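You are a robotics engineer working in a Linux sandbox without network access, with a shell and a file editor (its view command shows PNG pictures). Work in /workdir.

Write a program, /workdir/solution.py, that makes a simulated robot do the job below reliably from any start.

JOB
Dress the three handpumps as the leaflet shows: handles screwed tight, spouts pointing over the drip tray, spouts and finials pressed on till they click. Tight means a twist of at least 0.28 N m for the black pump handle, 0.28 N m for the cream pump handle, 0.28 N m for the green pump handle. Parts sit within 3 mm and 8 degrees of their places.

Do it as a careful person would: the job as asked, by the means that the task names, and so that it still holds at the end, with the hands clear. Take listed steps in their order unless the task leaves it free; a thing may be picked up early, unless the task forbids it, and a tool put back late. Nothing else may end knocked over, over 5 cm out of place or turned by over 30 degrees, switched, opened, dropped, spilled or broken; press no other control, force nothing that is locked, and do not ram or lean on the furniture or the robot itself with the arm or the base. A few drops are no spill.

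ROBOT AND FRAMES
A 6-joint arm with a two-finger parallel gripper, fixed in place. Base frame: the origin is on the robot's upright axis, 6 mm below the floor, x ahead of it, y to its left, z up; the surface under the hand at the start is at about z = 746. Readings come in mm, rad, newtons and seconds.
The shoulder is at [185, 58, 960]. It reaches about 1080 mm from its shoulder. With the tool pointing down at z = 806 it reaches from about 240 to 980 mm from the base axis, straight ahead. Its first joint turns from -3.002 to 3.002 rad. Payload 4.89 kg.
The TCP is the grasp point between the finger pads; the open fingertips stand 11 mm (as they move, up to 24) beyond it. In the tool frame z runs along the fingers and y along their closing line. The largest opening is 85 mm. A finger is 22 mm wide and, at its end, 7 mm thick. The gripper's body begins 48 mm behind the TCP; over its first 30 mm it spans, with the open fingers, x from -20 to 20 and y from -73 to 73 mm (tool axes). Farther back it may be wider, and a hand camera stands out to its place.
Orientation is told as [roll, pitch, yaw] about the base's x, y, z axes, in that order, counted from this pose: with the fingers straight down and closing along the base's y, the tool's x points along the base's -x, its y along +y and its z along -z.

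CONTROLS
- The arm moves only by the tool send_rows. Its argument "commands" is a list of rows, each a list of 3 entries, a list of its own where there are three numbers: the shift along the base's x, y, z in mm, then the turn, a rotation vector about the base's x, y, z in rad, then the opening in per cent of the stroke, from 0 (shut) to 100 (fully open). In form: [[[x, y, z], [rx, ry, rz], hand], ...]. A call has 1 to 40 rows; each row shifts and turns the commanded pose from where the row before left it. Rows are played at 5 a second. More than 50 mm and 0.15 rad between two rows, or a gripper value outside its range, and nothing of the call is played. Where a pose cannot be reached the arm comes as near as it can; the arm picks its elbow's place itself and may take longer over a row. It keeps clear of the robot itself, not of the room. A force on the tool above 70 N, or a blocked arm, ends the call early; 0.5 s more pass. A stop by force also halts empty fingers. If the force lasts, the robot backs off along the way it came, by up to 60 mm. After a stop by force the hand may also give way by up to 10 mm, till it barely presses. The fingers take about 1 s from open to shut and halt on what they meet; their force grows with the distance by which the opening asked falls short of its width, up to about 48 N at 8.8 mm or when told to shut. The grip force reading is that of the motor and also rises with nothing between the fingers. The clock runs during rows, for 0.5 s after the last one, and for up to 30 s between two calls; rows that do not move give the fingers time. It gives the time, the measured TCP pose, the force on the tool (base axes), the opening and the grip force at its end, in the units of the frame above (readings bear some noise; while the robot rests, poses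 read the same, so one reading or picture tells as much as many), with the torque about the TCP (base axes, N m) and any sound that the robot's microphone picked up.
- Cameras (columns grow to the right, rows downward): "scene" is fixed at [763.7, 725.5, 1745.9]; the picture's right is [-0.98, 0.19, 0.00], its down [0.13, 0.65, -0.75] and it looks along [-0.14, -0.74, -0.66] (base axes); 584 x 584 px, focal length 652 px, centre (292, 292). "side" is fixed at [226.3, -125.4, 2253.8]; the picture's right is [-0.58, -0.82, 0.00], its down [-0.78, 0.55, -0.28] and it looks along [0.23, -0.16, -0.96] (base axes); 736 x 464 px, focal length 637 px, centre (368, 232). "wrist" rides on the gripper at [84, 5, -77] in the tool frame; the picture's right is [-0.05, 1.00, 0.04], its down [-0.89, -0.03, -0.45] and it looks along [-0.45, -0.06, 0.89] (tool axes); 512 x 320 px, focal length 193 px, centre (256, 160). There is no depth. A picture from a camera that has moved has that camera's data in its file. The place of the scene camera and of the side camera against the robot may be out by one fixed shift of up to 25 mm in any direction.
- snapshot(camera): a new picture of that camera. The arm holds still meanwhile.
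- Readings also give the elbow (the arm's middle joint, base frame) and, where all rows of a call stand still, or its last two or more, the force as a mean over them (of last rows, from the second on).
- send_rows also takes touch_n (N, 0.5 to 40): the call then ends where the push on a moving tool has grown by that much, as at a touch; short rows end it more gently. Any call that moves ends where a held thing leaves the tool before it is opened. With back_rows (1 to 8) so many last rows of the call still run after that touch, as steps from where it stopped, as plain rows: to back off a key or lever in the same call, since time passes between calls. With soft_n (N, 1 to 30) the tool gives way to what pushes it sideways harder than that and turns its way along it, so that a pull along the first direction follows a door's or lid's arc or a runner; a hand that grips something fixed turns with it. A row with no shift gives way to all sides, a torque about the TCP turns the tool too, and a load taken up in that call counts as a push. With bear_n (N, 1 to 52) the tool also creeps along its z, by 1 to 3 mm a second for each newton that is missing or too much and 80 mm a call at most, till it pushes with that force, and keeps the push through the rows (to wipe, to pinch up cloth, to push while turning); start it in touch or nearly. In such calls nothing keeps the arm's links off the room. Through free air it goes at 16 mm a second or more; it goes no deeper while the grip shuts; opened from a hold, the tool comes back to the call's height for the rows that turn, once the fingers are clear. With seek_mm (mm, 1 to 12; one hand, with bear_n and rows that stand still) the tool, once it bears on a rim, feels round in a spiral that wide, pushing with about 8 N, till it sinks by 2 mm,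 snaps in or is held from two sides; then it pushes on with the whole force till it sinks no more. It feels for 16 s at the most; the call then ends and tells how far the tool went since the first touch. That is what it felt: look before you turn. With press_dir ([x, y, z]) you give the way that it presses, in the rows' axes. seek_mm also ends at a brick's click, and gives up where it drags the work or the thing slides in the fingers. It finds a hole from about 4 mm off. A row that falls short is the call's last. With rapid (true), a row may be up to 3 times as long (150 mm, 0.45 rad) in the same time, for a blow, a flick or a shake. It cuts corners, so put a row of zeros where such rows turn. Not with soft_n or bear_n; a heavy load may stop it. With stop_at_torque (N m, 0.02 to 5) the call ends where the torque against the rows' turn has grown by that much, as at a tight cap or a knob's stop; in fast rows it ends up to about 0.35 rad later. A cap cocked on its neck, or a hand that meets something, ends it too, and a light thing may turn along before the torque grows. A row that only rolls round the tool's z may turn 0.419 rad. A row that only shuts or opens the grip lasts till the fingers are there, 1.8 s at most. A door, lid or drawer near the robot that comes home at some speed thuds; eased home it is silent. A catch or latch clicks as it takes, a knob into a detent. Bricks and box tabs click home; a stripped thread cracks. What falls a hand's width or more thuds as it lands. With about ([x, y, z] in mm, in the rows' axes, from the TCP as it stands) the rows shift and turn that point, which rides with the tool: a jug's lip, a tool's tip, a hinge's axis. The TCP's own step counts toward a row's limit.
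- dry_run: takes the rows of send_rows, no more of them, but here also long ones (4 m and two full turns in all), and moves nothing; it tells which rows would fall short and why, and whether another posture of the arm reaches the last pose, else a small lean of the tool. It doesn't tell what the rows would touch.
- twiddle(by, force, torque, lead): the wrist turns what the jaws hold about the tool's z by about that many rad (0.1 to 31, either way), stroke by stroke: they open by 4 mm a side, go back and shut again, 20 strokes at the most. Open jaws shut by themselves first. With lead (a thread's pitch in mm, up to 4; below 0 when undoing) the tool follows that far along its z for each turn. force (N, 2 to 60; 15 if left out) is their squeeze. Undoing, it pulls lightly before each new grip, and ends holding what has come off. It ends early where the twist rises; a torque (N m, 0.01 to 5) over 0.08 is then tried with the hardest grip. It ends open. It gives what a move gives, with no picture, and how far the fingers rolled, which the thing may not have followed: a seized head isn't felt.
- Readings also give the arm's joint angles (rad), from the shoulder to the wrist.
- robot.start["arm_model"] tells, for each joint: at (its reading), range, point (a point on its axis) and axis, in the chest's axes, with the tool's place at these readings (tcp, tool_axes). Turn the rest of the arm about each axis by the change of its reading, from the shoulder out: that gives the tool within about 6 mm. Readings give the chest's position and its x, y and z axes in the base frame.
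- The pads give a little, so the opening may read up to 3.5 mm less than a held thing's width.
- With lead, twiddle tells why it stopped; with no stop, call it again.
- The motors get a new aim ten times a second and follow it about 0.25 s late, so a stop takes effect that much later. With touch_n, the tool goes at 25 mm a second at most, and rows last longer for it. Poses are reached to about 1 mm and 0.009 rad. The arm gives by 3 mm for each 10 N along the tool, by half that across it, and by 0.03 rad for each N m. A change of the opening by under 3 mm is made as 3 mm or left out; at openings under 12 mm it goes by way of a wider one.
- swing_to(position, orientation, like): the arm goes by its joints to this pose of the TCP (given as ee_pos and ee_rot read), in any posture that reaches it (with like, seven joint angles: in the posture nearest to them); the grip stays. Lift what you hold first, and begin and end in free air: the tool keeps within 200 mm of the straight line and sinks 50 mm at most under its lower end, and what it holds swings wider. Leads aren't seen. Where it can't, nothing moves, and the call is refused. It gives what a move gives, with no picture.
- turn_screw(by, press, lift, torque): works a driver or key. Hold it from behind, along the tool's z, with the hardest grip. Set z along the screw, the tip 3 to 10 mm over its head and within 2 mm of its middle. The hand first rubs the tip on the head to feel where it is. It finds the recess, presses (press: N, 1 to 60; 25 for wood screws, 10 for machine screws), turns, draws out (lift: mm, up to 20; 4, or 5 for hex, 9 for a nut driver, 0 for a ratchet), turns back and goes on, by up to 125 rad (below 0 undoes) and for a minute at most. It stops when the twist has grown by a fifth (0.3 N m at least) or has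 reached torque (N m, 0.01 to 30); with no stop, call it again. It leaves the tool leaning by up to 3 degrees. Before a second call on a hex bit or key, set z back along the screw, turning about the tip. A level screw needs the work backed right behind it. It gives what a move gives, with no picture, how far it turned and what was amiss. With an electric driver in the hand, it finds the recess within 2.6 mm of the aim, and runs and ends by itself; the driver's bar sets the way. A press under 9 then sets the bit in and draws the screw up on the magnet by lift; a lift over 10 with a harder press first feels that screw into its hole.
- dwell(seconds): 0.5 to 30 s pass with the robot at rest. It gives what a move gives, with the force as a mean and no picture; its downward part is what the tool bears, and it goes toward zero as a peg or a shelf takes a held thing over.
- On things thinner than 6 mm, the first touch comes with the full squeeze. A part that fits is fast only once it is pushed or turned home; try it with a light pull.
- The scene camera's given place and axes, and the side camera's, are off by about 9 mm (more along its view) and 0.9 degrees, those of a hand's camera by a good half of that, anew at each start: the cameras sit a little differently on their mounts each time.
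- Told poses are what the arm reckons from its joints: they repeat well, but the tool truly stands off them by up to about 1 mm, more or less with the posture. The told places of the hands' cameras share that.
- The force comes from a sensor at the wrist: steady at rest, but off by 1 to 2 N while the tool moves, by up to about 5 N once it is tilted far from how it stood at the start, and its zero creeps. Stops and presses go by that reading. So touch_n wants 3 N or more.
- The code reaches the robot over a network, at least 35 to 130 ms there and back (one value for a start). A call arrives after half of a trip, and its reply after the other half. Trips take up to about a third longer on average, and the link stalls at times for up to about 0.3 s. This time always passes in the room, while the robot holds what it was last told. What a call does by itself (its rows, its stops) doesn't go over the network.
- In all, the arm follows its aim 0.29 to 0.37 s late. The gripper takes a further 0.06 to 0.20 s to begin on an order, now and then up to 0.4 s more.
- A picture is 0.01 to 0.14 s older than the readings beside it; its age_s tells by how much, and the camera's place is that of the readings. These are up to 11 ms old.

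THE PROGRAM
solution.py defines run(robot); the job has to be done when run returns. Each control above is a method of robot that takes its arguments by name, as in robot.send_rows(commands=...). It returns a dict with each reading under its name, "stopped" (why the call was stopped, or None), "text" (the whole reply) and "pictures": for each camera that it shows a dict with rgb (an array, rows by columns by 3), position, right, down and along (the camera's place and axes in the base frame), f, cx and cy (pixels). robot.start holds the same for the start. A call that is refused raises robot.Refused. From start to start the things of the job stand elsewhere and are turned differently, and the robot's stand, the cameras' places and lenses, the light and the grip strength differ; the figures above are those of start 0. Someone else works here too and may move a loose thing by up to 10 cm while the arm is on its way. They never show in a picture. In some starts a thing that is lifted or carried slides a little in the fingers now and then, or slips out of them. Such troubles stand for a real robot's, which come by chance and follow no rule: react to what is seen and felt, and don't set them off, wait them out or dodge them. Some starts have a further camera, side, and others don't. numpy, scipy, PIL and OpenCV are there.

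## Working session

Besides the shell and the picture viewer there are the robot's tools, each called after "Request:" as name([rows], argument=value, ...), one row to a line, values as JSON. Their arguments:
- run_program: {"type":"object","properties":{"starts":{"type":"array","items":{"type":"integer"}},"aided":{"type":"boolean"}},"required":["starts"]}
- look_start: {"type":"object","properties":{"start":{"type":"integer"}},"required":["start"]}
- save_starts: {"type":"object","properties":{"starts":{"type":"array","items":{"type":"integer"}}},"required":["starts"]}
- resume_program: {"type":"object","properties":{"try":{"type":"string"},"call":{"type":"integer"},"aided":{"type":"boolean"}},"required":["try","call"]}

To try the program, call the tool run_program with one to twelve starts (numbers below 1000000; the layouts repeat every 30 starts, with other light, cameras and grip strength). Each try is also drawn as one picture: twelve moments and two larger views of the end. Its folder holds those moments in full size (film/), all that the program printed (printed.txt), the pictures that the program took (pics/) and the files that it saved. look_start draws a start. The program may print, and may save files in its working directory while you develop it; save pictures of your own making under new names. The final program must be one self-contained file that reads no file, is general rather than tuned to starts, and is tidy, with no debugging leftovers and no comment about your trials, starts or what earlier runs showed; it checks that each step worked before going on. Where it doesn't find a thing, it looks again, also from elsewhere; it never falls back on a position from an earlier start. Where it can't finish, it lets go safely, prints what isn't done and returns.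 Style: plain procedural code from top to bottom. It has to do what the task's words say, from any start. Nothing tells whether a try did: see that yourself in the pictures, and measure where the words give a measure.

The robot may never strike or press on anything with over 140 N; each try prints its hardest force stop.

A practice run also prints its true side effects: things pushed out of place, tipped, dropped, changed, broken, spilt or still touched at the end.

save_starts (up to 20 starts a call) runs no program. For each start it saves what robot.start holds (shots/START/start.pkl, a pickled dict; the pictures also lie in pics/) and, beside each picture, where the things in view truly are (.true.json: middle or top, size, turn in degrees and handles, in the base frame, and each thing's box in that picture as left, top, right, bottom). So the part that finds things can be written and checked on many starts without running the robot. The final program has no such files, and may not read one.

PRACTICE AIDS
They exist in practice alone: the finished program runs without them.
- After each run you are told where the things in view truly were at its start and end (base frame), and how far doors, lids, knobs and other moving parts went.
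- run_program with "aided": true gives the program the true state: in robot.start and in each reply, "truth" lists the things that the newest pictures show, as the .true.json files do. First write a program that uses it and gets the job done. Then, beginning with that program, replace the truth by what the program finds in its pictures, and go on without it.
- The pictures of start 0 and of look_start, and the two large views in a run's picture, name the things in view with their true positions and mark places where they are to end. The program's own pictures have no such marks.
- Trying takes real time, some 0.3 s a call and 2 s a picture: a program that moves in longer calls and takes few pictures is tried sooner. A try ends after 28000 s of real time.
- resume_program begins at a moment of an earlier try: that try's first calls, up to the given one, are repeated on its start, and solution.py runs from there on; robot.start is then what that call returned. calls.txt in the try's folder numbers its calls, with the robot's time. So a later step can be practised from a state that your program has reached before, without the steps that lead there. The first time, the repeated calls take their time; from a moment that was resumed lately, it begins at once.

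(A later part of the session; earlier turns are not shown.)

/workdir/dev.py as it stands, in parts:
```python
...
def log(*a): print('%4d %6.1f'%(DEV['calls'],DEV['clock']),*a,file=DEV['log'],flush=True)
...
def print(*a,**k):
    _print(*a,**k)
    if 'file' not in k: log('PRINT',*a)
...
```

Request:
run_program(starts=[0,1,25,26], aided=true)

```text
start 0: the program ran to its end; ended at 513 s after 230 calls; force stops 0; side effects: none; picture: runs/019_start0/film.png
truly, at the start (base frame, mm): drip tray middle [467.0, -302.0, 756.0], turned 40.0 degrees; drip grid middle [458.0, -592.0, 760.0], turned -41.0 degrees; pillar collar middle [632.0, -89.0, 753.0], turned -122.0 degrees; red pump clip middle [231.0, -382.0, 781.0], turned 67.0 degrees; handle ferrule middle [662.0, 51.0, 759.0], turned 115.0 degrees; pillar collar middle [522.0, -86.0, 753.0], turned -132.0 degrees; blue pump clip middle [184.0, -548.0, 781.0], turned -93.0 degrees; handle ferrule middle [830.0, -344.0, 759.0], turned -92.0 degrees; pillar collar middle [1009.0, -313.0, 753.0], turned -149.0 degrees; yellow pump clip middle [338.0, -672.0, 781.0], turned 63.0 degrees; handle ferrule middle [756.0, -273.0, 759.0], turned -44.0 degrees; black pump handle middle [670.0, -136.0, 761.0], turned 157.0 degrees; brass finial middle [315.0, -320.0, 760.0], turned -7.0 degrees; swan neck spout middle [165.0, -645.0, 840.0], turned -127.0 degrees; cream pump handle middle [670.0, 21.0, 761.0], turned -79.0 degrees; brass finial middle [805.0, -232.0, 760.0], turned 100.0 degrees
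truly, at the end (base frame, mm): drip tray middle [626.0, -448.0, 762.0], turned 50.0 degrees; drip grid middle [625.0, -448.0, 770.0], turned 50.0 degrees; pillar collar middle [536.0, -374.0, 782.0], turned 2.0 degrees; red pump clip middle [231.0, -382.0, 781.0], turned 67.0 degrees; handle ferrule middle [662.0, 51.0, 759.0], turned 115.0 degrees; pillar collar middle [604.0, -294.0, 782.0], turned -112.0 degrees; blue pump clip middle [184.0, -548.0, 781.0], turned -93.0 degrees; handle ferrule middle [830.0, -344.0, 759.0], turned -92.0 degrees; pillar collar middle [1007.0, -319.0, 753.0], turned -147.0 degrees; yellow pump clip middle [373.0, -633.0, 781.0], turned 68.0 degrees; handle ferrule middle [756.0, -273.0, 759.0], turned -44.0 degrees; black pump handle middle [670.0, -136.0, 761.0], turned 157.0 degrees; brass finial middle [315.0, -320.0, 760.0], turned -7.0 degrees; swan neck spout middle [666.0, -346.0, 856.0], turned -131.0 degrees; cream pump handle middle [670.0, 21.0, 761.0], turned -79.0 degrees; brass finial middle [805.0, -232.0, 760.0], turned 100.0 degrees
Trouble with the tray: the tray did not go into its seat.
Trouble with the collar: the collar slipped out of the fingers.
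Not done: collar
plinth [ 536.7 -373.4  746.7] yaw -130.1 s 0.953

start 1: the program ran to its end; ended at 1382 s after 554 calls; force stops 0; side effects: none; picture: runs/019_start1/film.png
truly, at the start (base frame, mm): drip tray middle [363.0, -362.0, 760.0], turned -119.0 degrees; drip grid middle [314.0, -642.0, 764.0], turned 124.0 degrees; pillar collar middle [784.0, -469.0, 757.0], turned -120.0 degrees; red pump clip middle [180.0, -485.0, 785.0], turned -125.0 degrees; handle ferrule middle [572.0, -335.0, 763.0], turned -13.0 degrees; pillar collar middle [700.0, -320.0, 757.0], turned -163.0 degrees; blue pump clip middle [428.0, -817.0, 785.0], turned -123.0 degrees; handle ferrule middle [880.0, -200.0, 763.0], turned 38.0 degrees; pillar collar middle [904.0, -462.0, 757.0], turned 153.0 degrees; yellow pump clip middle [72.0, -854.0, 785.0], turned 6.0 degrees; handle ferrule middle [722.0, -565.0, 763.0], turned -86.0 degrees; black pump handle middle [693.0, -457.0, 773.0], turned 115.0 degrees; brass finial middle [932.0, -204.0, 763.0], turned -170.0 degrees; swan neck spout middle [152.0, -653.0, 846.0], turned -141.0 degrees; cream pump handle middle [536.0, -231.0, 765.0], turned 179.0 degrees; brass finial middle [652.0, -186.0, 763.0], turned 98.0 degrees
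truly, at the end (base frame, mm): drip tray middle [566.0, -579.0, 765.0], turned -142.0 degrees; drip grid middle [566.0, -580.0, 773.0], turned 38.0 degrees; pillar collar middle [408.0, -553.0, 786.0], turned -129.0 degrees; red pump clip middle [569.0, -411.0, 858.0], turned -141.0 degrees; handle ferrule middle [407.0, -553.0, 851.0], turned 122.0 degrees; pillar collar middle [576.0, -421.0, 786.0], turned 119.0 degrees; blue pump clip middle [485.0, -478.0, 858.0], turned -142.0 degrees; handle ferrule middle [577.0, -421.0, 851.0], turned 165.0 degrees; pillar collar middle [492.0, -487.0, 786.0], turned 117.0 degrees; yellow pump clip middle [400.0, -544.0, 858.0], turned -142.0 degrees; handle ferrule middle [492.0, -487.0, 851.0], turned -119.0 degrees; black pump handle middle [576.0, -420.0, 945.0], turned -132.0 degrees; brass finial middle [492.0, -487.0, 1030.0], turned 48.0 degrees; swan neck spout middle [628.0, -485.0, 862.0], turned -141.0 degrees; cream pump handle middle [492.0, -487.0, 945.0], turned -127.0 degrees; brass finial middle [576.0, -420.0, 1030.0], turned -120.0 degrees
Trouble with the collar: the collar is not where it was.
Trouble with the black handle: the hand met something on its way down.
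Trouble with the black handle: the hand met something on its way down.
plinth [ 491.4 -486.8  748.8] yaw -141.7 s 0.977

start 25: the program ran to its end; ended at 347 s after 149 calls; force stops 0; side effects: none; picture: runs/019_start25/film.png
truly, at the start (base frame, mm): drip tray middle [361.0, -677.0, 752.0], turned -42.0 degrees; drip grid middle [463.0, -396.0, 756.0], turned -129.0 degrees; pillar collar middle [629.0, -253.0, 749.0], turned -137.0 degrees; red pump clip middle [439.0, -872.0, 778.0], turned 72.0 degrees; handle ferrule middle [557.0, -123.0, 755.0], turned 57.0 degrees; pillar collar middle [406.0, -310.0, 749.0], turned -54.0 degrees; blue pump clip middle [349.0, -397.0, 778.0], turned 30.0 degrees; handle ferrule middle [754.0, -394.0, 755.0], turned -43.0 degrees; pillar collar middle [885.0, -352.0, 749.0], turned 13.0 degrees; yellow pump clip middle [188.0, -847.0, 778.0], turned 24.0 degrees; handle ferrule middle [669.0, -63.0, 755.0], turned -78.0 degrees; black pump handle middle [649.0, -217.0, 758.0], turned -125.0 degrees; brass finial middle [814.0, -28.0, 756.0], turned 56.0 degrees; swan neck spout middle [175.0, -656.0, 839.0], turned -135.0 degrees; cream pump handle middle [869.0, -475.0, 758.0], turned -140.0 degrees; brass finial middle [814.0, -312.0, 756.0], turned -65.0 degrees
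truly, at the end (base frame, mm): drip tray middle [626.0, -564.0, 758.0], turned 45.0 degrees; drip grid middle [626.0, -565.0, 766.0], turned -135.0 degrees; pillar collar middle [629.0, -253.0, 749.0], turned -137.0 degrees; red pump clip middle [439.0, -872.0, 778.0], turned 72.0 degrees; handle ferrule middle [557.0, -123.0, 755.0], turned 57.0 degrees; pillar collar middle [406.0, -310.0, 749.0], turned -54.0 degrees; blue pump clip middle [349.0, -397.0, 778.0], turned 30.0 degrees; handle ferrule middle [754.0, -394.0, 755.0], turned -43.0 degrees; pillar collar middle [885.0, -352.0, 749.0], turned 13.0 degrees; yellow pump clip middle [188.0, -847.0, 778.0], turned 24.0 degrees; handle ferrule middle [669.0, -63.0, 755.0], turned -78.0 degrees; black pump handle middle [649.0, -217.0, 758.0], turned -125.0 degrees; brass finial middle [814.0, -28.0, 756.0], turned 56.0 degrees; swan neck spout middle [677.0, -463.0, 855.0], turned -136.0 degrees; cream pump handle middle [869.0, -475.0, 758.0], turned -140.0 degrees; brass finial middle [814.0, -312.0, 756.0], turned -65.0 degrees
Trouble with the grid: the grid is not where it was.
Trouble with the spout: the spout is not where it was.
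Not done: spout
plinth [ 540.9 -479.2  741. ] yaw -135.1 s 0.982

start 26: the program ran to its end; ended at 1452 s after 581 calls; force stops 0; side effects: none; picture: runs/019_start26/film.png
truly, at the start (base frame, mm): drip tray middle [386.0, -320.0, 742.0], turned -103.0 degrees; drip grid middle [428.0, -599.0, 746.0], turned -25.0 degrees; pillar collar middle [512.0, -146.0, 739.0], turned -35.0 degrees; red pump clip middle [76.0, -610.0, 768.0], turned -26.0 degrees; handle ferrule middle [761.0, -414.0, 745.0], turned -19.0 degrees; pillar collar middle [678.0, -177.0, 739.0], turned -131.0 degrees; blue pump clip middle [189.0, -439.0, 768.0], turned 143.0 degrees; handle ferrule middle [827.0, -326.0, 745.0], turned 138.0 degrees; pillar collar middle [896.0, -24.0, 739.0], turned 103.0 degrees; yellow pump clip middle [307.0, -911.0, 768.0], turned -76.0 degrees; handle ferrule middle [979.0, -65.0, 745.0], turned 52.0 degrees; black pump handle middle [553.0, -214.0, 747.0], turned -88.0 degrees; brass finial middle [815.0, -205.0, 745.0], turned 175.0 degrees; swan neck spout middle [263.0, -607.0, 830.0], turned -143.0 degrees; cream pump handle middle [671.0, -191.0, 762.0], turned 23.0 degrees; brass finial middle [504.0, -69.0, 745.0], turned -137.0 degrees
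truly, at the end (base frame, mm): drip tray middle [612.0, -469.0, 748.0], turned 51.0 degrees; drip grid middle [610.0, -469.0, 756.0], turned -129.0 degrees; pillar collar middle [586.0, -308.0, 769.0], turned 20.0 degrees; red pump clip middle [577.0, -300.0, 842.0], turned -129.0 degrees; handle ferrule middle [517.0, -393.0, 835.0], turned 47.0 degrees; pillar collar middle [449.0, -478.0, 769.0], turned 22.0 degrees; blue pump clip middle [508.0, -385.0, 842.0], turned -128.0 degrees; handle ferrule middle [586.0, -309.0, 835.0], turned 131.0 degrees; pillar collar middle [517.0, -393.0, 769.0], turned 15.0 degrees; yellow pump clip middle [439.0, -470.0, 842.0], turned -129.0 degrees; handle ferrule middle [447.0, -477.0, 835.0], turned -120.0 degrees; black pump handle middle [587.0, -308.0, 931.0], turned 170.0 degrees; brass finial middle [448.0, -477.0, 1018.0], turned -29.0 degrees; swan neck spout middle [652.0, -361.0, 846.0], turned -129.0 degrees; cream pump handle middle [517.0, -393.0, 931.0], turned 116.0 degrees; brass finial middle [517.0, -393.0, 1018.0], turned 19.0 degrees
Trouble with the black handle: the hand met something on its way down.
plinth [ 515.8 -392.5  731.2] yaw -129.4 s 0.996
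```

View /workdir/runs/019_start1/film.png

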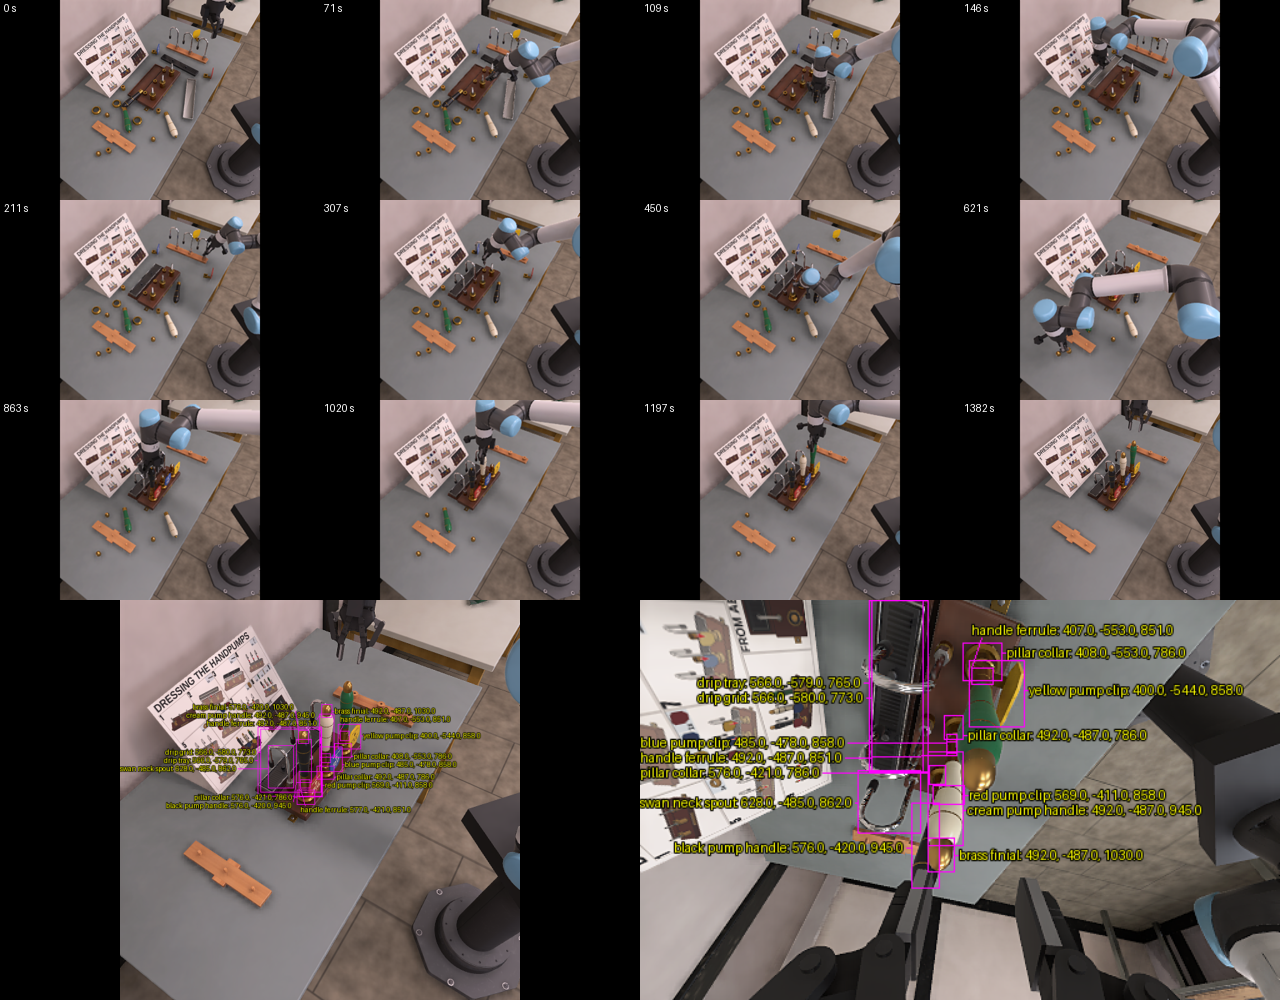

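```bash
cd /workdir; grep -v '    \.' runs/019_start1/log.txt | cut -c1-200
```

```text
  35   77.9 FILL tray (0, 120.8, 4)
  35   77.9 PLAN black handle ASIDE c0 0/12 hold (0, 0, 110) open 54/52 r 795 cpu 2
  37   84.9 check black handle moved(tool) [ 0.4  0.2 -1. ] [ 4.2 -0.5 -0.7] edge 0.70 paint 0.86 TRUE-est(tool) [-1.6  1.  -0.3] tilt 98/98 yaw -1
  40   90.4 check black handle moved(tool) [-0.   0.1 -0.2] [-2.5 -0.1  0.4] edge 0.53 paint 0.83 TRUE-est(tool) [-1.6  0.9 -0.1] tilt 98/98 yaw -0
  47  102.2 inhand black handle moved(tool) [0. 0. 0.] [0. 0. 0.] edge 0.52 paint 0.79 TRUE-est(tool) [-2.  -0.1 -0.4] tilt 87/87 yaw 0
  57  126.5 REVIEW []
  57  126.5 PLAN tray seat c2 0/0 hold (0, -28, 14) open 20/18 r 498 cpu 3
  59  132.3 check tray moved(tool) [-0.  0. -0.] [-0.  -0.  -0.1] edge 0.70 paint 0.83 TRUE-est(tool) [ 0.1 -0.2 -0.6] tilt 0/0 yaw -180
  61  136.8 check tray moved(tool) [-0. -0.  0.] [-0. -0. -0.] edge 0.56 paint 0.75 TRUE-est(tool) [ 0.2 -0.2 -0.6] tilt 0/0 yaw -180
  66  146.4 inhand tray moved(tool) [0. 0. 0.] [0. 0. 0.] edge 0.64 paint 0.66 TRUE-est(tool) [ 0.  -0.6 -0.4] tilt 0/0 yaw 180
  69  151.7 inhand tray moved(tool) [0. 0. 0.] [0. 0. 0.] edge 0.57 paint 0.65 TRUE-est(tool) [-0.9 -0.7 -0.5] tilt 1/0 yaw 180
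  70  154.2 INSERTED tray [0.6 0.4 1.5] [-0.1 -0.1  0. ]
  72  157.7 FILL grid (0, 120.8, 6)
  72  157.7 PLAN grid seat c3 0/0 hold (-55, 0, 23) open 30/28 r 743 cpu 0
  74  161.6 check grid moved(tool) [-0.2 -0.1 -0. ] [-0.  -0.   0.1] edge 0.72 paint 0.93 TRUE-est(tool) [-1.  -0.7 -0.8] tilt 0/0 yaw 0
  77  167.3 check grid moved(tool) [-0.1  0.  -0. ] [ 0. -0. -0.] edge 0.62 paint 0.71 TRUE-est(tool) [-0.9 -0.7 -0.8] tilt 0/0 yaw -0
  84  179.4 inhand grid moved(tool) [0. 0. 0.] [0. 0. 0.] edge 0.72 paint 0.89 TRUE-est(tool) [-0.9  0.2 -0.7] tilt 0/0 yaw 0
  87  184.0 inhand grid moved(tool) [0. 0. 0.] [0. 0. 0.] edge 0.58 paint 0.89 TRUE-est(tool) [-0.7 -0.5 -0.3] tilt 0/0 yaw -0
  88  187.1 INSERTED grid [0.6 0.3 4.4] [ 0.2 -0.1 -0. ]
  90  190.6 FILL spout (-110, 55, 30.5)
  90  190.6 PLAN spout seat c7 24/26 hold (0, 0, 38) open 28/26 r 631 cpu 5
  92  199.8 check spout moved(tool) [ 0.1 -0.2  0.1] [0.2 0.1 0.3] edge 0.70 paint 0.87 TRUE-est(tool) [-0.7  0.8 -1.6] tilt 2/2 yaw 0
  95  208.1 check spout moved(tool) [-0.   0.2 -0.1] [-0.2  0.   0. ] edge 0.55 paint 0.78 TRUE-est(tool) [-0.7  0.7 -1.6] tilt 2/2 yaw 0
 103  222.6 inhand spout moved(tool) [0. 0. 0.] [0. 0. 0.] edge 0.38 paint 0.68 TRUE-est(tool) [-1.   0.4 -2. ] tilt 0/0 yaw 0
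 105  225.3 inhand spout moved(tool) [0. 0. 0.] [0. 0. 0.] edge 0.29 paint 0.46 TRUE-est(tool) [-0.5  0.2 -1.9] tilt 0/0 yaw 0
 106  228.4 INSERTED spout [0.1 0.5 1. ] [0.3 0.1 0.5]
 111  236.4 FILL spout (0, 55, 30.5)
 111  236.4 PLAN spout seat c9 24/25 hold (0, 0, 38) open 28/26 r 724 cpu 4
 113  245.8 check spout moved(tool) [ 0.2  0.1 -0.1] [0.2 0.  0.4] edge 0.63 paint 0.85 
 116  254.1 check spout moved(tool) [0.1 0.1 0.2] [-0.1  0.1  0. ] edge 0.60 paint 0.82 
 124  267.6 inhand spout moved(tool) [0. 0. 0.] [0. 0. 0.] edge 0.49 paint 0.54 
 126  270.4 inhand spout moved(tool) [0. 0. 0.] [0. 0. 0.] edge 0.21 paint 0.48 
 127  273.4 INSERTED spout [0.4 0.2 1.5] [ 0.3 -0.2  0.1]
 132  281.4 FILL spout (110, 55, 30.5)
 132  281.4 PLAN spout seat c10 24/25 hold (0, 0, 38) open 28/26 r 820 cpu 2
 134  288.5 check spout moved(tool) [ 0.   0.2 -0.2] [-0.1  0.  -0.2] edge 0.54 paint 0.83 
 137  296.8 check spout moved(tool) [0. 0. 0.] [-0.1  0.  -0. ] edge 0.62 paint 0.79 
 143  307.2 inhand spout moved(tool) [0. 0. 0.] [0. 0. 0.] edge 0.41 paint 0.63 
 145  309.9 inhand spout moved(tool) [0. 0. 0.] [0. 0. 0.] edge 0.32 paint 0.56 
 148  331.3 INSERTED spout [-0.  -0.4  1.3] [-2.  -0.3  0.1]
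 153  339.6 FILL collar (-110, 0, 28)
 153  339.6 PLAN collar seat c5 33/33 hold (0, 0, 5) open 71/69 r 718 cpu 6
 155  351.3 check collar moved(tool) [ 0.3  0.  -0.2] [0.2 0.  0.4] edge 0.78 paint 0.68 TRUE-est(tool) [-0.6  0.3 -0. ] tilt 0/0 yaw -162
 158  357.4 check collar moved(tool) [ 0.  0. -0.] [0.4 0.  0.6] edge 0.00 paint 0.00 TRUE-est(tool) [-0.6  0.2 -0. ] tilt 0/0 yaw -161
 158  357.4 PRINT Trouble with the collar: the collar is not where it was.
 164  369.3 REVIEW [('green handle', [753.0, -336.0, 765.0], 0.56)]
 164  369.3 PLAN collar seat c5 33/33 hold (0, 0, 5) open 71/69 r 713 cpu 6
 166  380.9 check collar moved(tool) [ 0.4  0.1 -0.3] [ 0.4 -0.   0.5] edge 0.82 paint 0.73 TRUE-est(tool) [-0.6  0.  -0. ] tilt 0/0 yaw -161
 169  386.6 check collar moved(tool) [ 0.   0.1 -0. ] [0.4 0.  0.7] edge 0.68 paint 0.50 TRUE-est(tool) [-0.6 -0.  -0. ] tilt 0/0 yaw -160
 174  396.8 inhand collar moved(tool) [0. 0. 0.] [0. 0. 0.] edge 0.65 paint 0.45 TRUE-est(tool) [-0.4 -0.2  0.9] tilt 0/0 yaw -159
 177  404.1 inhand collar moved(tool) [0. 0. 0.] [0. 0. 0.] edge 0.54 paint 0.61 TRUE-est(tool) [-0.6  0.4  0.7] tilt 0/0 yaw -159
 178  409.3 INSERTED collar [ 0.3 -0.2  2.2] [ 0.1  0.  -0. ]
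 180  412.9 FILL collar (0, 0, 28)
 180  412.9 PLAN collar seat c5 33/33 hold (0, 0, 5) open 71/69 r 960 cpu 4
 182  421.5 check collar moved(tool) [ 0.7  0.3 -0.5] [0.6 0.  0.9] edge 0.78 paint 0.78 TRUE-est(tool) [-0.7  0.2  0.1] tilt 0/0 yaw 153
 186  428.4 check collar moved(tool) [ 0.1  0.  -0. ] [ 0.5 -0.   0.8] edge 0.68 paint 0.53 TRUE-est(tool) [-0.8  0.1  0.1] tilt 0/0 yaw 154
 191  438.7 inhand collar moved(tool) [0. 0. 0.] [0. 0. 0.] edge 0.49 paint 0.42 TRUE-est(tool) [-0.1 -0.5  0.9] tilt 0/0 yaw 154
 193  445.0 inhand collar moved(tool) [0. 0. 0.] [0. 0. 0.] edge 0.57 paint 0.67 TRUE-est(tool) [-0.2  0.6  0.2] tilt 0/0 yaw 154
 194  450.0 INSERTED collar [ 0.2 -0.   2.4] [-0.1 -0.1 -0. ]
 196  453.5 FILL collar (110, 0, 28)
 196  453.5 PLAN collar seat c5 33-/33- hold (0, 0, 5) open 71/69 r 861 cpu 3
 198  463.4 check collar moved(tool) [-0.6 -0.2 -0.4] [ 0.1  0.  -0.2] edge 0.77 paint 0.92 TRUE-est(tool) [-0.2 -0.1 -0.6] tilt 0/0 yaw -121
 201  469.1 check collar moved(tool) [-0.1  0.1 -0. ] [ 0.1 -0.  -0.1] edge 0.71 paint 0.91 TRUE-est(tool) [-0.2 -0.2 -0.5] tilt 0/0 yaw -122
 207  480.7 inhand collar moved(tool) [0. 0. 0.] [0. 0. 0.] edge 0.64 paint 0.75 TRUE-est(tool) [ 0.1 -0.4 -0.5] tilt 0/0 yaw -122
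 209  486.9 inhand collar moved(tool) [0. 0. 0.] [0. 0. 0.] edge 0.69 paint 0.69 TRUE-est(tool) [ 0.7 -0.6 -0.3] tilt 0/0 yaw -122
 210  492.1 INSERTED collar [1.  0.1 1.5] [ 0.1 -0.1 -0.5]
 212  495.6 FILL red clip (-110, 0, 73)
 212  495.6 PLAN red clip seat c0 0/0 hold (0, -35.5, 52) open 22/20 r 483 cpu 0
 214  503.5 check red clip moved(tool) [ 0.3  0.4 -0. ] [-0.  -0.  -0.1] edge 0.75 paint 0.45 TRUE-est(tool) [ 0.6  0.7 -0.1] tilt 0/0 yaw -0
 217  508.3 check red clip moved(tool) [ 0.2  0.2 -0. ] [-0.  -0.  -0.1] edge 0.69 paint 0.40 TRUE-est(tool) [ 0.4  0.5 -0.1] tilt 0/0 yaw -0
 222  518.4 inhand red clip moved(tool) [0. 0. 0.] [0. 0. 0.] edge 0.70 paint 0.62 TRUE-est(tool) [ 0.9 -0.1 -0.8] tilt 1/0 yaw 1
 224  520.4 inhand red clip moved(tool) [0. 0. 0.] [0. 0. 0.] edge 0.70 paint 0.63 TRUE-est(tool) [ 0.6  0.7 -0.7] tilt 0/0 yaw 1
 225  527.1 INSERTED red clip [ 0.4 -0.6  1.7] [ 0.1 -0.1  0. ]
 227  530.6 FILL blue clip (0, 0, 73)
 227  530.6 PLAN blue clip seat c1 12/12 hold (0, -35.5, 52) open 22/20 r 876 cpu 0
 229  535.3 check blue clip moved(tool) [ 0.8 -0.4 -0.2] [-0.  -0.  -0.2] edge 0.78 paint 0.68 TRUE-est(tool) [-0.   0.6 -0.1] tilt 0/0 yaw 0
 231  538.9 check blue clip moved(tool) [ 0.2 -0.1 -0. ] [-0. -0. -0.] edge 0.70 paint 0.60 TRUE-est(tool) [-0.2  0.6 -0. ] tilt 0/0 yaw 0
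 236  549.0 inhand blue clip moved(tool) [0. 0. 0.] [0. 0. 0.] edge 0.67 paint 0.63 TRUE-est(tool) [-0.6 -0.1 -0.6] tilt 1/0 yaw -1
 238  551.0 inhand blue clip moved(tool) [0. 0. 0.] [0. 0. 0.] edge 0.77 paint 0.58 TRUE-est(tool) [-0.5 -0.  -0.4] tilt 1/0 yaw -1
 239  557.3 INSERTED blue clip [ 0.6 -0.4  1.9] [-0.4 -0.1  0.2]
 241  560.6 FILL yellow clip (110, 0, 73)
 241  560.6 PLAN yellow clip seat c1 0/0 hold (0, -35.5, 52) open 22/20 r 877 cpu 0
 243  566.6 check yellow clip moved(tool) [0.1 0.4 0. ] [-0.  -0.   0.1] edge 0.78 paint 0.63 TRUE-est(tool) [-0.4  0.3 -0.1] tilt 0/0 yaw -0
 246  571.3 check yellow clip moved(tool) [-0.   0.2 -0. ] [-0. -0.  0.] edge 0.67 paint 0.49 TRUE-est(tool) [-0.4  0.1 -0.1] tilt 0/0 yaw -0
 251  582.8 inhand yellow clip moved(tool) [0. 0. 0.] [0. 0. 0.] edge 0.67 paint 0.58 TRUE-est(tool) [-0.1 -0.2  0.5] tilt 0/0 yaw -0
 253  584.8 inhand yellow clip moved(tool) [0. 0. 0.] [0. 0. 0.] edge 0.72 paint 0.57 TRUE-est(tool) [-0.1 -0.2  0.5] tilt 0/0 yaw -0
 256  609.7 INSERTED yellow clip [0.8 0.3 2.5] [-1.2  0.3  0.2]
 258  613.6 FILL ferrule (-110, 0, 89.5)
 258  613.6 PLAN ferrule seat c0 0/0 hold (0, 0, 14) open 43/41 r 843 cpu 2
 260  621.3 check ferrule moved(tool) [ 0.6 -0.2  0. ] [ 0.  -0.  -0.3] edge 0.73 paint 0.60 TRUE-est(tool) [ 0.5 -0.2 -0.5] tilt 0/0 yaw 37
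 263  627.1 check ferrule moved(tool) [ 0.1 -0.1 -0. ] [ 0.   0.  -0.3] edge 0.71 paint 0.88 TRUE-est(tool) [ 0.4 -0.1 -0.5] tilt 0/0 yaw 37
 268  638.0 inhand ferrule moved(tool) [0. 0. 0.] [0. 0. 0.] edge 0.48 paint 0.88 TRUE-est(tool) [0.5 0.4 0.6] tilt 0/0 yaw 37
 270  640.6 inhand ferrule moved(tool) [0. 0. 0.] [0. 0. 0.] edge 0.61 paint 0.71 TRUE-est(tool) [-1.2  0.6  0.1] tilt 0/0 yaw 37
 271  645.9 INSERTED ferrule [ 0.8 -0.7  1.6] [0. 0. 0.]
 273  649.4 FILL ferrule (0, 0, 89.5)
 273  649.4 PLAN ferrule seat c0 0/0 hold (0, 0, 14) open 43/41 r 870 cpu 2
 275  654.8 check ferrule moved(tool) [ 0.1  0.  -0. ] [-0.   0.  -0.4] edge 0.79 paint 0.76 TRUE-est(tool) [-0.9  0.3 -0.5] tilt 0/0 yaw -86
 278  661.7 check ferrule moved(tool) [ 0.  0. -0.] [-0.  -0.  -0.2] edge 0.71 paint 0.86 TRUE-est(tool) [-1.   0.3 -0.5] tilt 0/0 yaw -86
 284  672.6 inhand ferrule moved(tool) [0. 0. 0.] [0. 0. 0.] edge 0.54 paint 0.83 TRUE-est(tool) [-0.3  0.5 -0.1] tilt 0/0 yaw -82
 288  677.5 inhand ferrule moved(tool) [0. 0. 0.] [0. 0. 0.] edge 0.66 paint 0.81 TRUE-est(tool) [-0.1  0.6 -0.2] tilt 0/0 yaw -82
 289  682.8 INSERTED ferrule [ 0.1 -0.2  1.6] [ 0.  -0.2  0.1]
 291  686.3 FILL ferrule (110, 0, 89.5)
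 291  686.3 PLAN ferrule seat c2 12/12 hold (0, 0, 14) open 43/41 r 608 cpu 1
 293  691.0 check ferrule moved(tool) [-0. -0.  0.] [-0.1  0.  -0.5] edge 0.78 paint 0.76 TRUE-est(tool) [-0.9  0.8 -0.3] tilt 0/0 yaw -16
 295  698.8 check ferrule moved(tool) [-0.1  0.1  0. ] [ 0.1 -0.   0.3] edge 0.72 paint 0.85 TRUE-est(tool) [-0.8  0.7 -0.4] tilt 0/0 yaw -15
 300  709.9 inhand ferrule moved(tool) [0. 0. 0.] [0. 0. 0.] edge 0.49 paint 0.86 TRUE-est(tool) [-0.3  0.1 -0.2] tilt 0/0 yaw -6
 302  713.1 inhand ferrule moved(tool) [0. 0. 0.] [0. 0. 0.] edge 0.64 paint 0.83 TRUE-est(tool) [-0.5  0.2  0.1] tilt 0/0 yaw -6
 303  718.3 INSERTED ferrule [0.1 0.1 1.6] [-0.   0.3  0.3]
 305  721.8 FILL black handle (-110, 0, 118.5)
 305  721.8 PLAN black handle seat c9 45-/43 hold (0, 0, 110) open 54/52 r 542 cpu 3
 307  728.6 check black handle moved(tool) [-0.4 -0.1  0.1] [-1.6  0.6 -1.9] edge 0.74 paint 0.83 TRUE-est(tool) [-0.2 -0.6 -0.4] tilt 87/88 yaw 1
 309  735.8 check black handle moved(tool) [ 0.3 -0.1 -0.3] [-8.4 -0.1 -9.2] edge 0.70 paint 0.84 TRUE-est(tool) [-0.5 -0.5 -0.1] tilt 87/88 yaw 0
 310  737.5 PRINT Trouble with the black handle: the hand met something on its way down.
 316  753.3 REVIEW []
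 316  753.3 PLAN black handle seat c9 45-/44 hold (0, 0, 110) open 54/52 r 542 cpu 3
 318  759.3 check black handle moved(tool) [-0.1  0.  -0. ] [ 8.5 -0.2  8.7] edge 0.75 paint 0.82 TRUE-est(tool) [-0.4 -0.6 -0.2] tilt 87/89 yaw 0
 319  766.5 PRINT Trouble with the black handle: the hand met something on its way down.
 325  782.2 REVIEW []
 325  782.2 PLAN black handle seat c9 45-/44 hold (0, 0, 110) open 54/52 r 542 cpu 3
 327  788.2 check black handle moved(tool) [-0.4 -0.3  0.3] [-7.1 -0.1 -7.6] edge 0.74 paint 0.85 TRUE-est(tool) [-0.3 -0.6 -0.4] tilt 87/89 yaw 0
 331  797.7 check black handle moved(tool) [ 0.  -0.2  0.1] [ 0.8 -0.3  0.3] edge 0.76 paint 0.82 TRUE-est(tool) [-0.3 -0.4 -0.6] tilt 87/88 yaw -0
 337  809.6 inhand black handle moved(tool) [0. 0. 0.] [0. 0. 0.] edge 0.70 paint 0.82 TRUE-est(tool) [-0.2  0.3  0.1] tilt 1/0 yaw -13
 341  814.5 inhand black handle moved(tool) [0. 0. 0.] [0. 0. 0.] edge 0.74 paint 0.81 TRUE-est(tool) [-0.3  0.1  1.1] tilt 1/0 yaw -13
 342  816.8 INSERTED black handle [0.4 0.3 8.3] [0.1 0.  0.2]
 387  947.8 FILL cream handle (0, 0, 118.5)
 387  947.8 PLAN cream handle seat c8 45-/42 hold (0, 0, 110) open 54/52 r 514 cpu 4
 389  957.7 check cream handle moved(tool) [-0.5 -0.3  0.1] [1.  0.4 1.4] edge 0.74 paint 0.88 TRUE-est(tool) [ 0.3 -0.  -0.1] tilt 87/87 yaw -0
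 391  962.6 check cream handle moved(tool) [0.2 0.  0. ] [-0.1  0.4 -0. ] edge 0.74 paint 0.83 TRUE-est(tool) [ 0.1 -0.1 -0.1] tilt 87/87 yaw -0
 396  973.5 inhand cream handle moved(tool) [0. 0. 0.] [0. 0. 0.] edge 0.70 paint 0.74 TRUE-est(tool) [-1.4 -0.  -0.1] tilt 0/0 yaw -2
 400  978.5 inhand cream handle moved(tool) [0. 0. 0.] [0. 0. 0.] edge 0.72 paint 0.73 TRUE-est(tool) [-0.7  0.6 -0.6] tilt 0/0 yaw -2
 401  980.9 INSERTED cream handle [1.  0.5 6.9] [ 0.3 -0.3  0.3]
 441 1105.8 FILL green handle (110, 0, 118.5)
 441 1105.8 PLAN green handle seat c9 45-/44 hold (0, 0, 110) open 54/52 r 758 cpu 5
 443 1116.2 check green handle moved(tool) [-0.2 -0.5  0.4] [ 0.7 -0.7 -0.2] edge 0.72 paint 0.87 
 445 1121.0 check green handle moved(tool) [ 0.3 -0.  -0. ] [-2.4 -0.3 -2.5] edge 0.71 paint 0.86 
 450 1131.8 inhand green handle moved(tool) [0. 0. 0.] [0. 0. 0.] edge 0.73 paint 0.81 
 452 1134.4 inhand green handle moved(tool) [0. 0. 0.] [0. 0. 0.] edge 0.73 paint 0.82 
 453 1136.8 INSERTED green handle [0.2 0.4 8. ] [ 0.1  0.3 -0.4]
 497 1265.7 FILL finial (-110, 0, 273.4)
 497 1265.7 PLAN finial seat c0 0/0 hold (0, 0, 8) open 42/40 r 620 cpu 2
 499 1272.3 check finial moved(tool) [ 0.3 -0.1 -0. ] [-0.  -0.  -0.4] edge 0.72 paint 0.88 TRUE-est(tool) [ 0.5  0.2 -0. ] tilt 0/0 yaw 98
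 502 1278.6 check finial moved(tool) [ 0.2 -0.   0. ] [ 0.  -0.  -0.8] edge 0.62 paint 0.89 TRUE-est(tool) [ 0.3  0.2 -0. ] tilt 0/0 yaw 97
 507 1289.6 inhand finial moved(tool) [0. 0. 0.] [0. 0. 0.] edge 0.43 paint 0.86 TRUE-est(tool) [-0.3  0.7  0.2] tilt 0/0 yaw 97
 510 1292.8 inhand finial moved(tool) [0. 0. 0.] [0. 0. 0.] edge 0.35 paint 0.86 TRUE-est(tool) [-0.3 -0.3  0.5] tilt 0/0 yaw 96
 511 1295.4 INSERTED finial [ 0.2 -0.4  1.6] [ 0.  -0.2  0.4]
 515 1301.6 FILL finial (0, 0, 273.4)
 515 1301.6 PLAN finial seat c1 12/12 hold (0, 0, 8) open 42/40 r 895 cpu 1
 517 1307.8 check finial moved(tool) [ 0.6  0.1 -0.1] [-0.1  0.  -0.3] edge 0.75 paint 0.88 TRUE-est(tool) [-1.4  0.1  0.3] tilt 0/0 yaw -170
 521 1315.0 check finial moved(tool) [ 0.2  0.1 -0. ] [ 0. -0.  0.] edge 0.65 paint 0.93 TRUE-est(tool) [-1.6  0.1  0.3] tilt 0/0 yaw -170
 527 1327.3 inhand finial moved(tool) [0. 0. 0.] [0. 0. 0.] edge 0.53 paint 0.87 TRUE-est(tool) [-1.4 -0.2 -0.1] tilt 0/0 yaw -170
 529 1329.4 inhand finial moved(tool) [0. 0. 0.] [0. 0. 0.] edge 0.45 paint 0.88 TRUE-est(tool) [-0.6  0.7  0.5] tilt 0/0 yaw -170
 532 1340.0 INSERTED finial [1.6 0.7 1.7] [-1.   0.  -0.1]
 537 1348.0 FILL finial (110, 0, 273.4)
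 537 1348.0 PLAN finial seat c3 24/24 hold (0, 0, 8) open 42/40 r 889 cpu 1
 539 1353.2 check finial moved(tool) [ 0.6 -0.  -0.3] [-0.2 -0.  -0.5] edge 0.70 paint 0.89 
 541 1358.1 check finial moved(tool) [ 0.1  0.2 -0.1] [-0.3 -0.  -0.7] edge 0.60 paint 0.92 
 546 1369.9 inhand finial moved(tool) [0. 0. 0.] [0. 0. 0.] edge 0.34 paint 0.88 
 548 1371.9 inhand finial moved(tool) [0. 0. 0.] [0. 0. 0.] edge 0.32 paint 0.86 
 549 1374.6 INSERTED finial [ 0.2 -0.6  1.8] [-0.   0.2  0.2]
```

```bash
cd /workdir && cat > lg.py <<'E'
"""lg.py RUN_start [a b] : troubles in a log with context, or the raw lines of calls a..b"""
import sys,re,glob
for d in sorted(glob.glob('/workdir/runs/'+sys.argv[1])):
    L=open(d+'/log.txt').read().splitlines();sq=lambda l:re.sub(r' +',' ',l).replace("'","")[:210]
    if len(sys.argv)>3:
        for l in L:
            if l[:4].strip().isdigit() and int(sys.argv[2])<=int(l[:4])<=int(sys.argv[3]): print(sq(l))
        continue
    print('==',d.split('/')[-1]);n=int(sys.argv[2]) if len(sys.argv)>2 else 2;plan=''
    for i,l in enumerate(L):
        if 'PLAN' in l: plan=l
        if 'PRINT' in l:
            print('  >',sq(plan))
            for m in L[max(i-n,0):i+1]: print(sq(m))
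        if 'REVIEW [(' in l or 'ASIDE' in l or 'SLID' in l: print(sq(l))
E
python3 lg.py '019*'
```

```text
== 019_start0
  >  35 76.7 PLAN tray seat c2 0/0 hold (0, 28, 14) open 20/18 r 481 cpu 2
 70 157.3 . (5, array([ 0. , 0. , 18.5])) p [646.7, -464.8, 808.0] F [-0.3, 0.6, -1.0] T [-0.12, -0.06, -0.02] w 2.9 
 70 157.3 INSERTED tray [ 1.9 0.2 25.9] [ 0.1 -0.3 -0.2]
 70 157.3 PRINT Trouble with the tray: the tray did not go into its seat.
  >  216 480.5 PLAN collar seat c6 33/33 hold (0, 0, 5) open 69/67 r 996 cpu 1
 222 495.3 . (2, array([0., 0., 0.])) p [1006.2, -310.2, 772.0] F [0.5, 0.9, 0.3] T [-0.14, 0.05, -0.1] w 49.7 
 223 496.9 . (8, array([ 0., 0., 30.])) p [1006.2, -310.5, 797.6] F [0.3, 0.5, 0.0] T [-0.07, 0.05, -0.09] w 30.8 stopped in row 6: the held thing left the tool; the commanded pose is now t 
 223 496.9 PRINT Trouble with the collar: the collar slipped out of the fingers.
 229 508.5 REVIEW [(collar, [1007.0, -318.0, 748.0], 0.75)]
  >  229 508.5 PLAN None
 229 508.5 REVIEW [(collar, [1007.0, -318.0, 748.0], 0.75)]
 229 508.5 PLAN None
 229 508.5 PRINT Not done: collar
== 019_start1
 35 77.9 PLAN black handle ASIDE c0 0/12 hold (0, 0, 110) open 54/52 r 795 cpu 2
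  >  153 339.6 PLAN collar seat c5 33/33 hold (0, 0, 5) open 71/69 r 718 cpu 6
 157 357.4 . (2, array([1.8, 0.7, 0.4])) {touch_n: 6} p [703.6, -319.1, 773.7] F [0.3, 0.1, -0.8] T [-0.04, 0.11, 0.06] w 71.0 
 158 357.4 check collar moved(tool) [ 0. 0. -0.] [0.4 0. 0.6] edge 0.00 paint 0.00 TRUE-est(tool) [-0.6 0.2 -0. ] tilt 0/0 yaw -161
 158 357.4 PRINT Trouble with the collar: the collar is not where it was.
 164 369.3 REVIEW [(green handle, [753.0, -336.0, 765.0], 0.56)]
  >  305 721.8 PLAN black handle seat c9 45-/43 hold (0, 0, 110) open 54/52 r 542 cpu 3
 309 735.8 check black handle moved(tool) [ 0.3 -0.1 -0.3] [-8.4 -0.1 -9.2] edge 0.70 paint 0.84 TRUE-est(tool) [-0.5 -0.5 -0.1] tilt 87/88 yaw 0
 310 737.5 . (3, array([ 2.1, -0.7, -0.1])) {touch_n: 6} p [441.3, -389.8, 777.6] F [0.3, -0.5, -1.7] T [-0.09, 0.24, -0.07] w 54.7 stopped in row 3: the force on the tool changed by as much as was asked; th 
 310 737.5 PRINT Trouble with the black handle: the hand met something on its way down.
  >  316 753.3 PLAN black handle seat c9 45-/44 hold (0, 0, 110) open 54/52 r 542 cpu 3
 318 759.3 check black handle moved(tool) [-0.1 0. -0. ] [ 8.5 -0.2 8.7] edge 0.75 paint 0.82 TRUE-est(tool) [-0.4 -0.6 -0.2] tilt 87/89 yaw 0
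 319 766.5 . (31, array([ -1.7, 1. , -147.4])) {touch_n: 6} p [436.5, -387.3, 776.7] F [0.3, -0.6, -0.7] T [-0.08, 0.14, -0.03] w 54.7 stopped in row 31: the force on the tool changed by as much as was asked; t
 319 766.5 PRINT Trouble with the black handle: the hand met something on its way down.
== 019_start25
  >  52 132.7 PLAN grid seat c2 0/0 hold (-55, 0, 23) open 30/28 r 570 cpu 0
 56 142.2 . (2, array([-2.1, 0.2, -0.4])) {touch_n: 6} p [427.5, -435.2, 781.9] F [-0.1, 0.2, 0.0] T [-0.05, -0.02, 0.0] w 30.1 
 57 142.2 check grid moved(tool) [-0. -0.1 -0. ] [-0. -0. 0.] edge 0.17 paint 0.89 TRUE-est(tool) [-2.4 -0.7 -0.5] tilt 0/0 yaw -180
 57 142.2 PRINT Trouble with the grid: the grid is not where it was.
 63 154.7 REVIEW [(black handle, [649.0, -214.0, 756.0], 0.54)]
  >  120 274.6 PLAN spout seat c10 0/1 hold (0, 0, 135) open 28/26 r 825 cpu 2
 141 327.1 . (2, array([ 0.2, 0.8, -1.2])) {touch_n: 6} p [499.6, -591.1, 833.6] F [0.6, 0.3, 0.7] T [-0.03, 0.09, -0.07] w 26.5 
 142 327.1 check spout moved(tool) [-1.4 0.1 -2.6] [-0.1 -1.5 -0. ] edge 0.07 paint 0.16 
 142 327.1 PRINT Trouble with the spout: the spout is not where it was.
 148 340.4 REVIEW [(spout, [603.0, -742.0, 758.0], 0.58)]
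  >  148 340.4 PLAN None
 148 340.4 REVIEW [(spout, [603.0, -742.0, 758.0], 0.58)]
 148 340.4 PLAN None
 148 340.4 PRINT Not done: spout
== 019_start26
 35 78.7 PLAN green handle ASIDE c6 0/13 hold (0, 0, 65) open 47/45 r 767 cpu 2
 56 127.5 REVIEW [(spout, [394.0, -783.0, 827.0], 0.47), (spout, [263.0, -607.0, 828.0], 0.39), (green handle, [216.0, -764.0, 748.0], 0.51)]
 203 489.0 PLAN cream handle ASIDE c0 0/1 hold (0, 0, 110) open 55/53 r 657 cpu 0
  >  345 850.0 PLAN black handle seat c9 45-/43 hold (0, 0, 110) open 55/53 r 504 cpu 3
 351 864.4 check black handle moved(tool) [ 0.3 0. -0.4] [9.1 0.3 9.7] edge 0.62 paint 0.78 TRUE-est(tool) [2.3 0.4 0.7] tilt 87/89 yaw 1
 352 866.0 . (3, array([-0.1, -2.4, -0.6])) {touch_n: 6} p [516.4, -220.5, 760.7] F [-4.6, 1.6, 2.7] T [-0.19, -0.38, -0.29] w 55.2 stopped in row 3: the force on the tool changed by as much as was asked; th 
 352 866.0 PRINT Trouble with the black handle: the hand met something on its way down.
```

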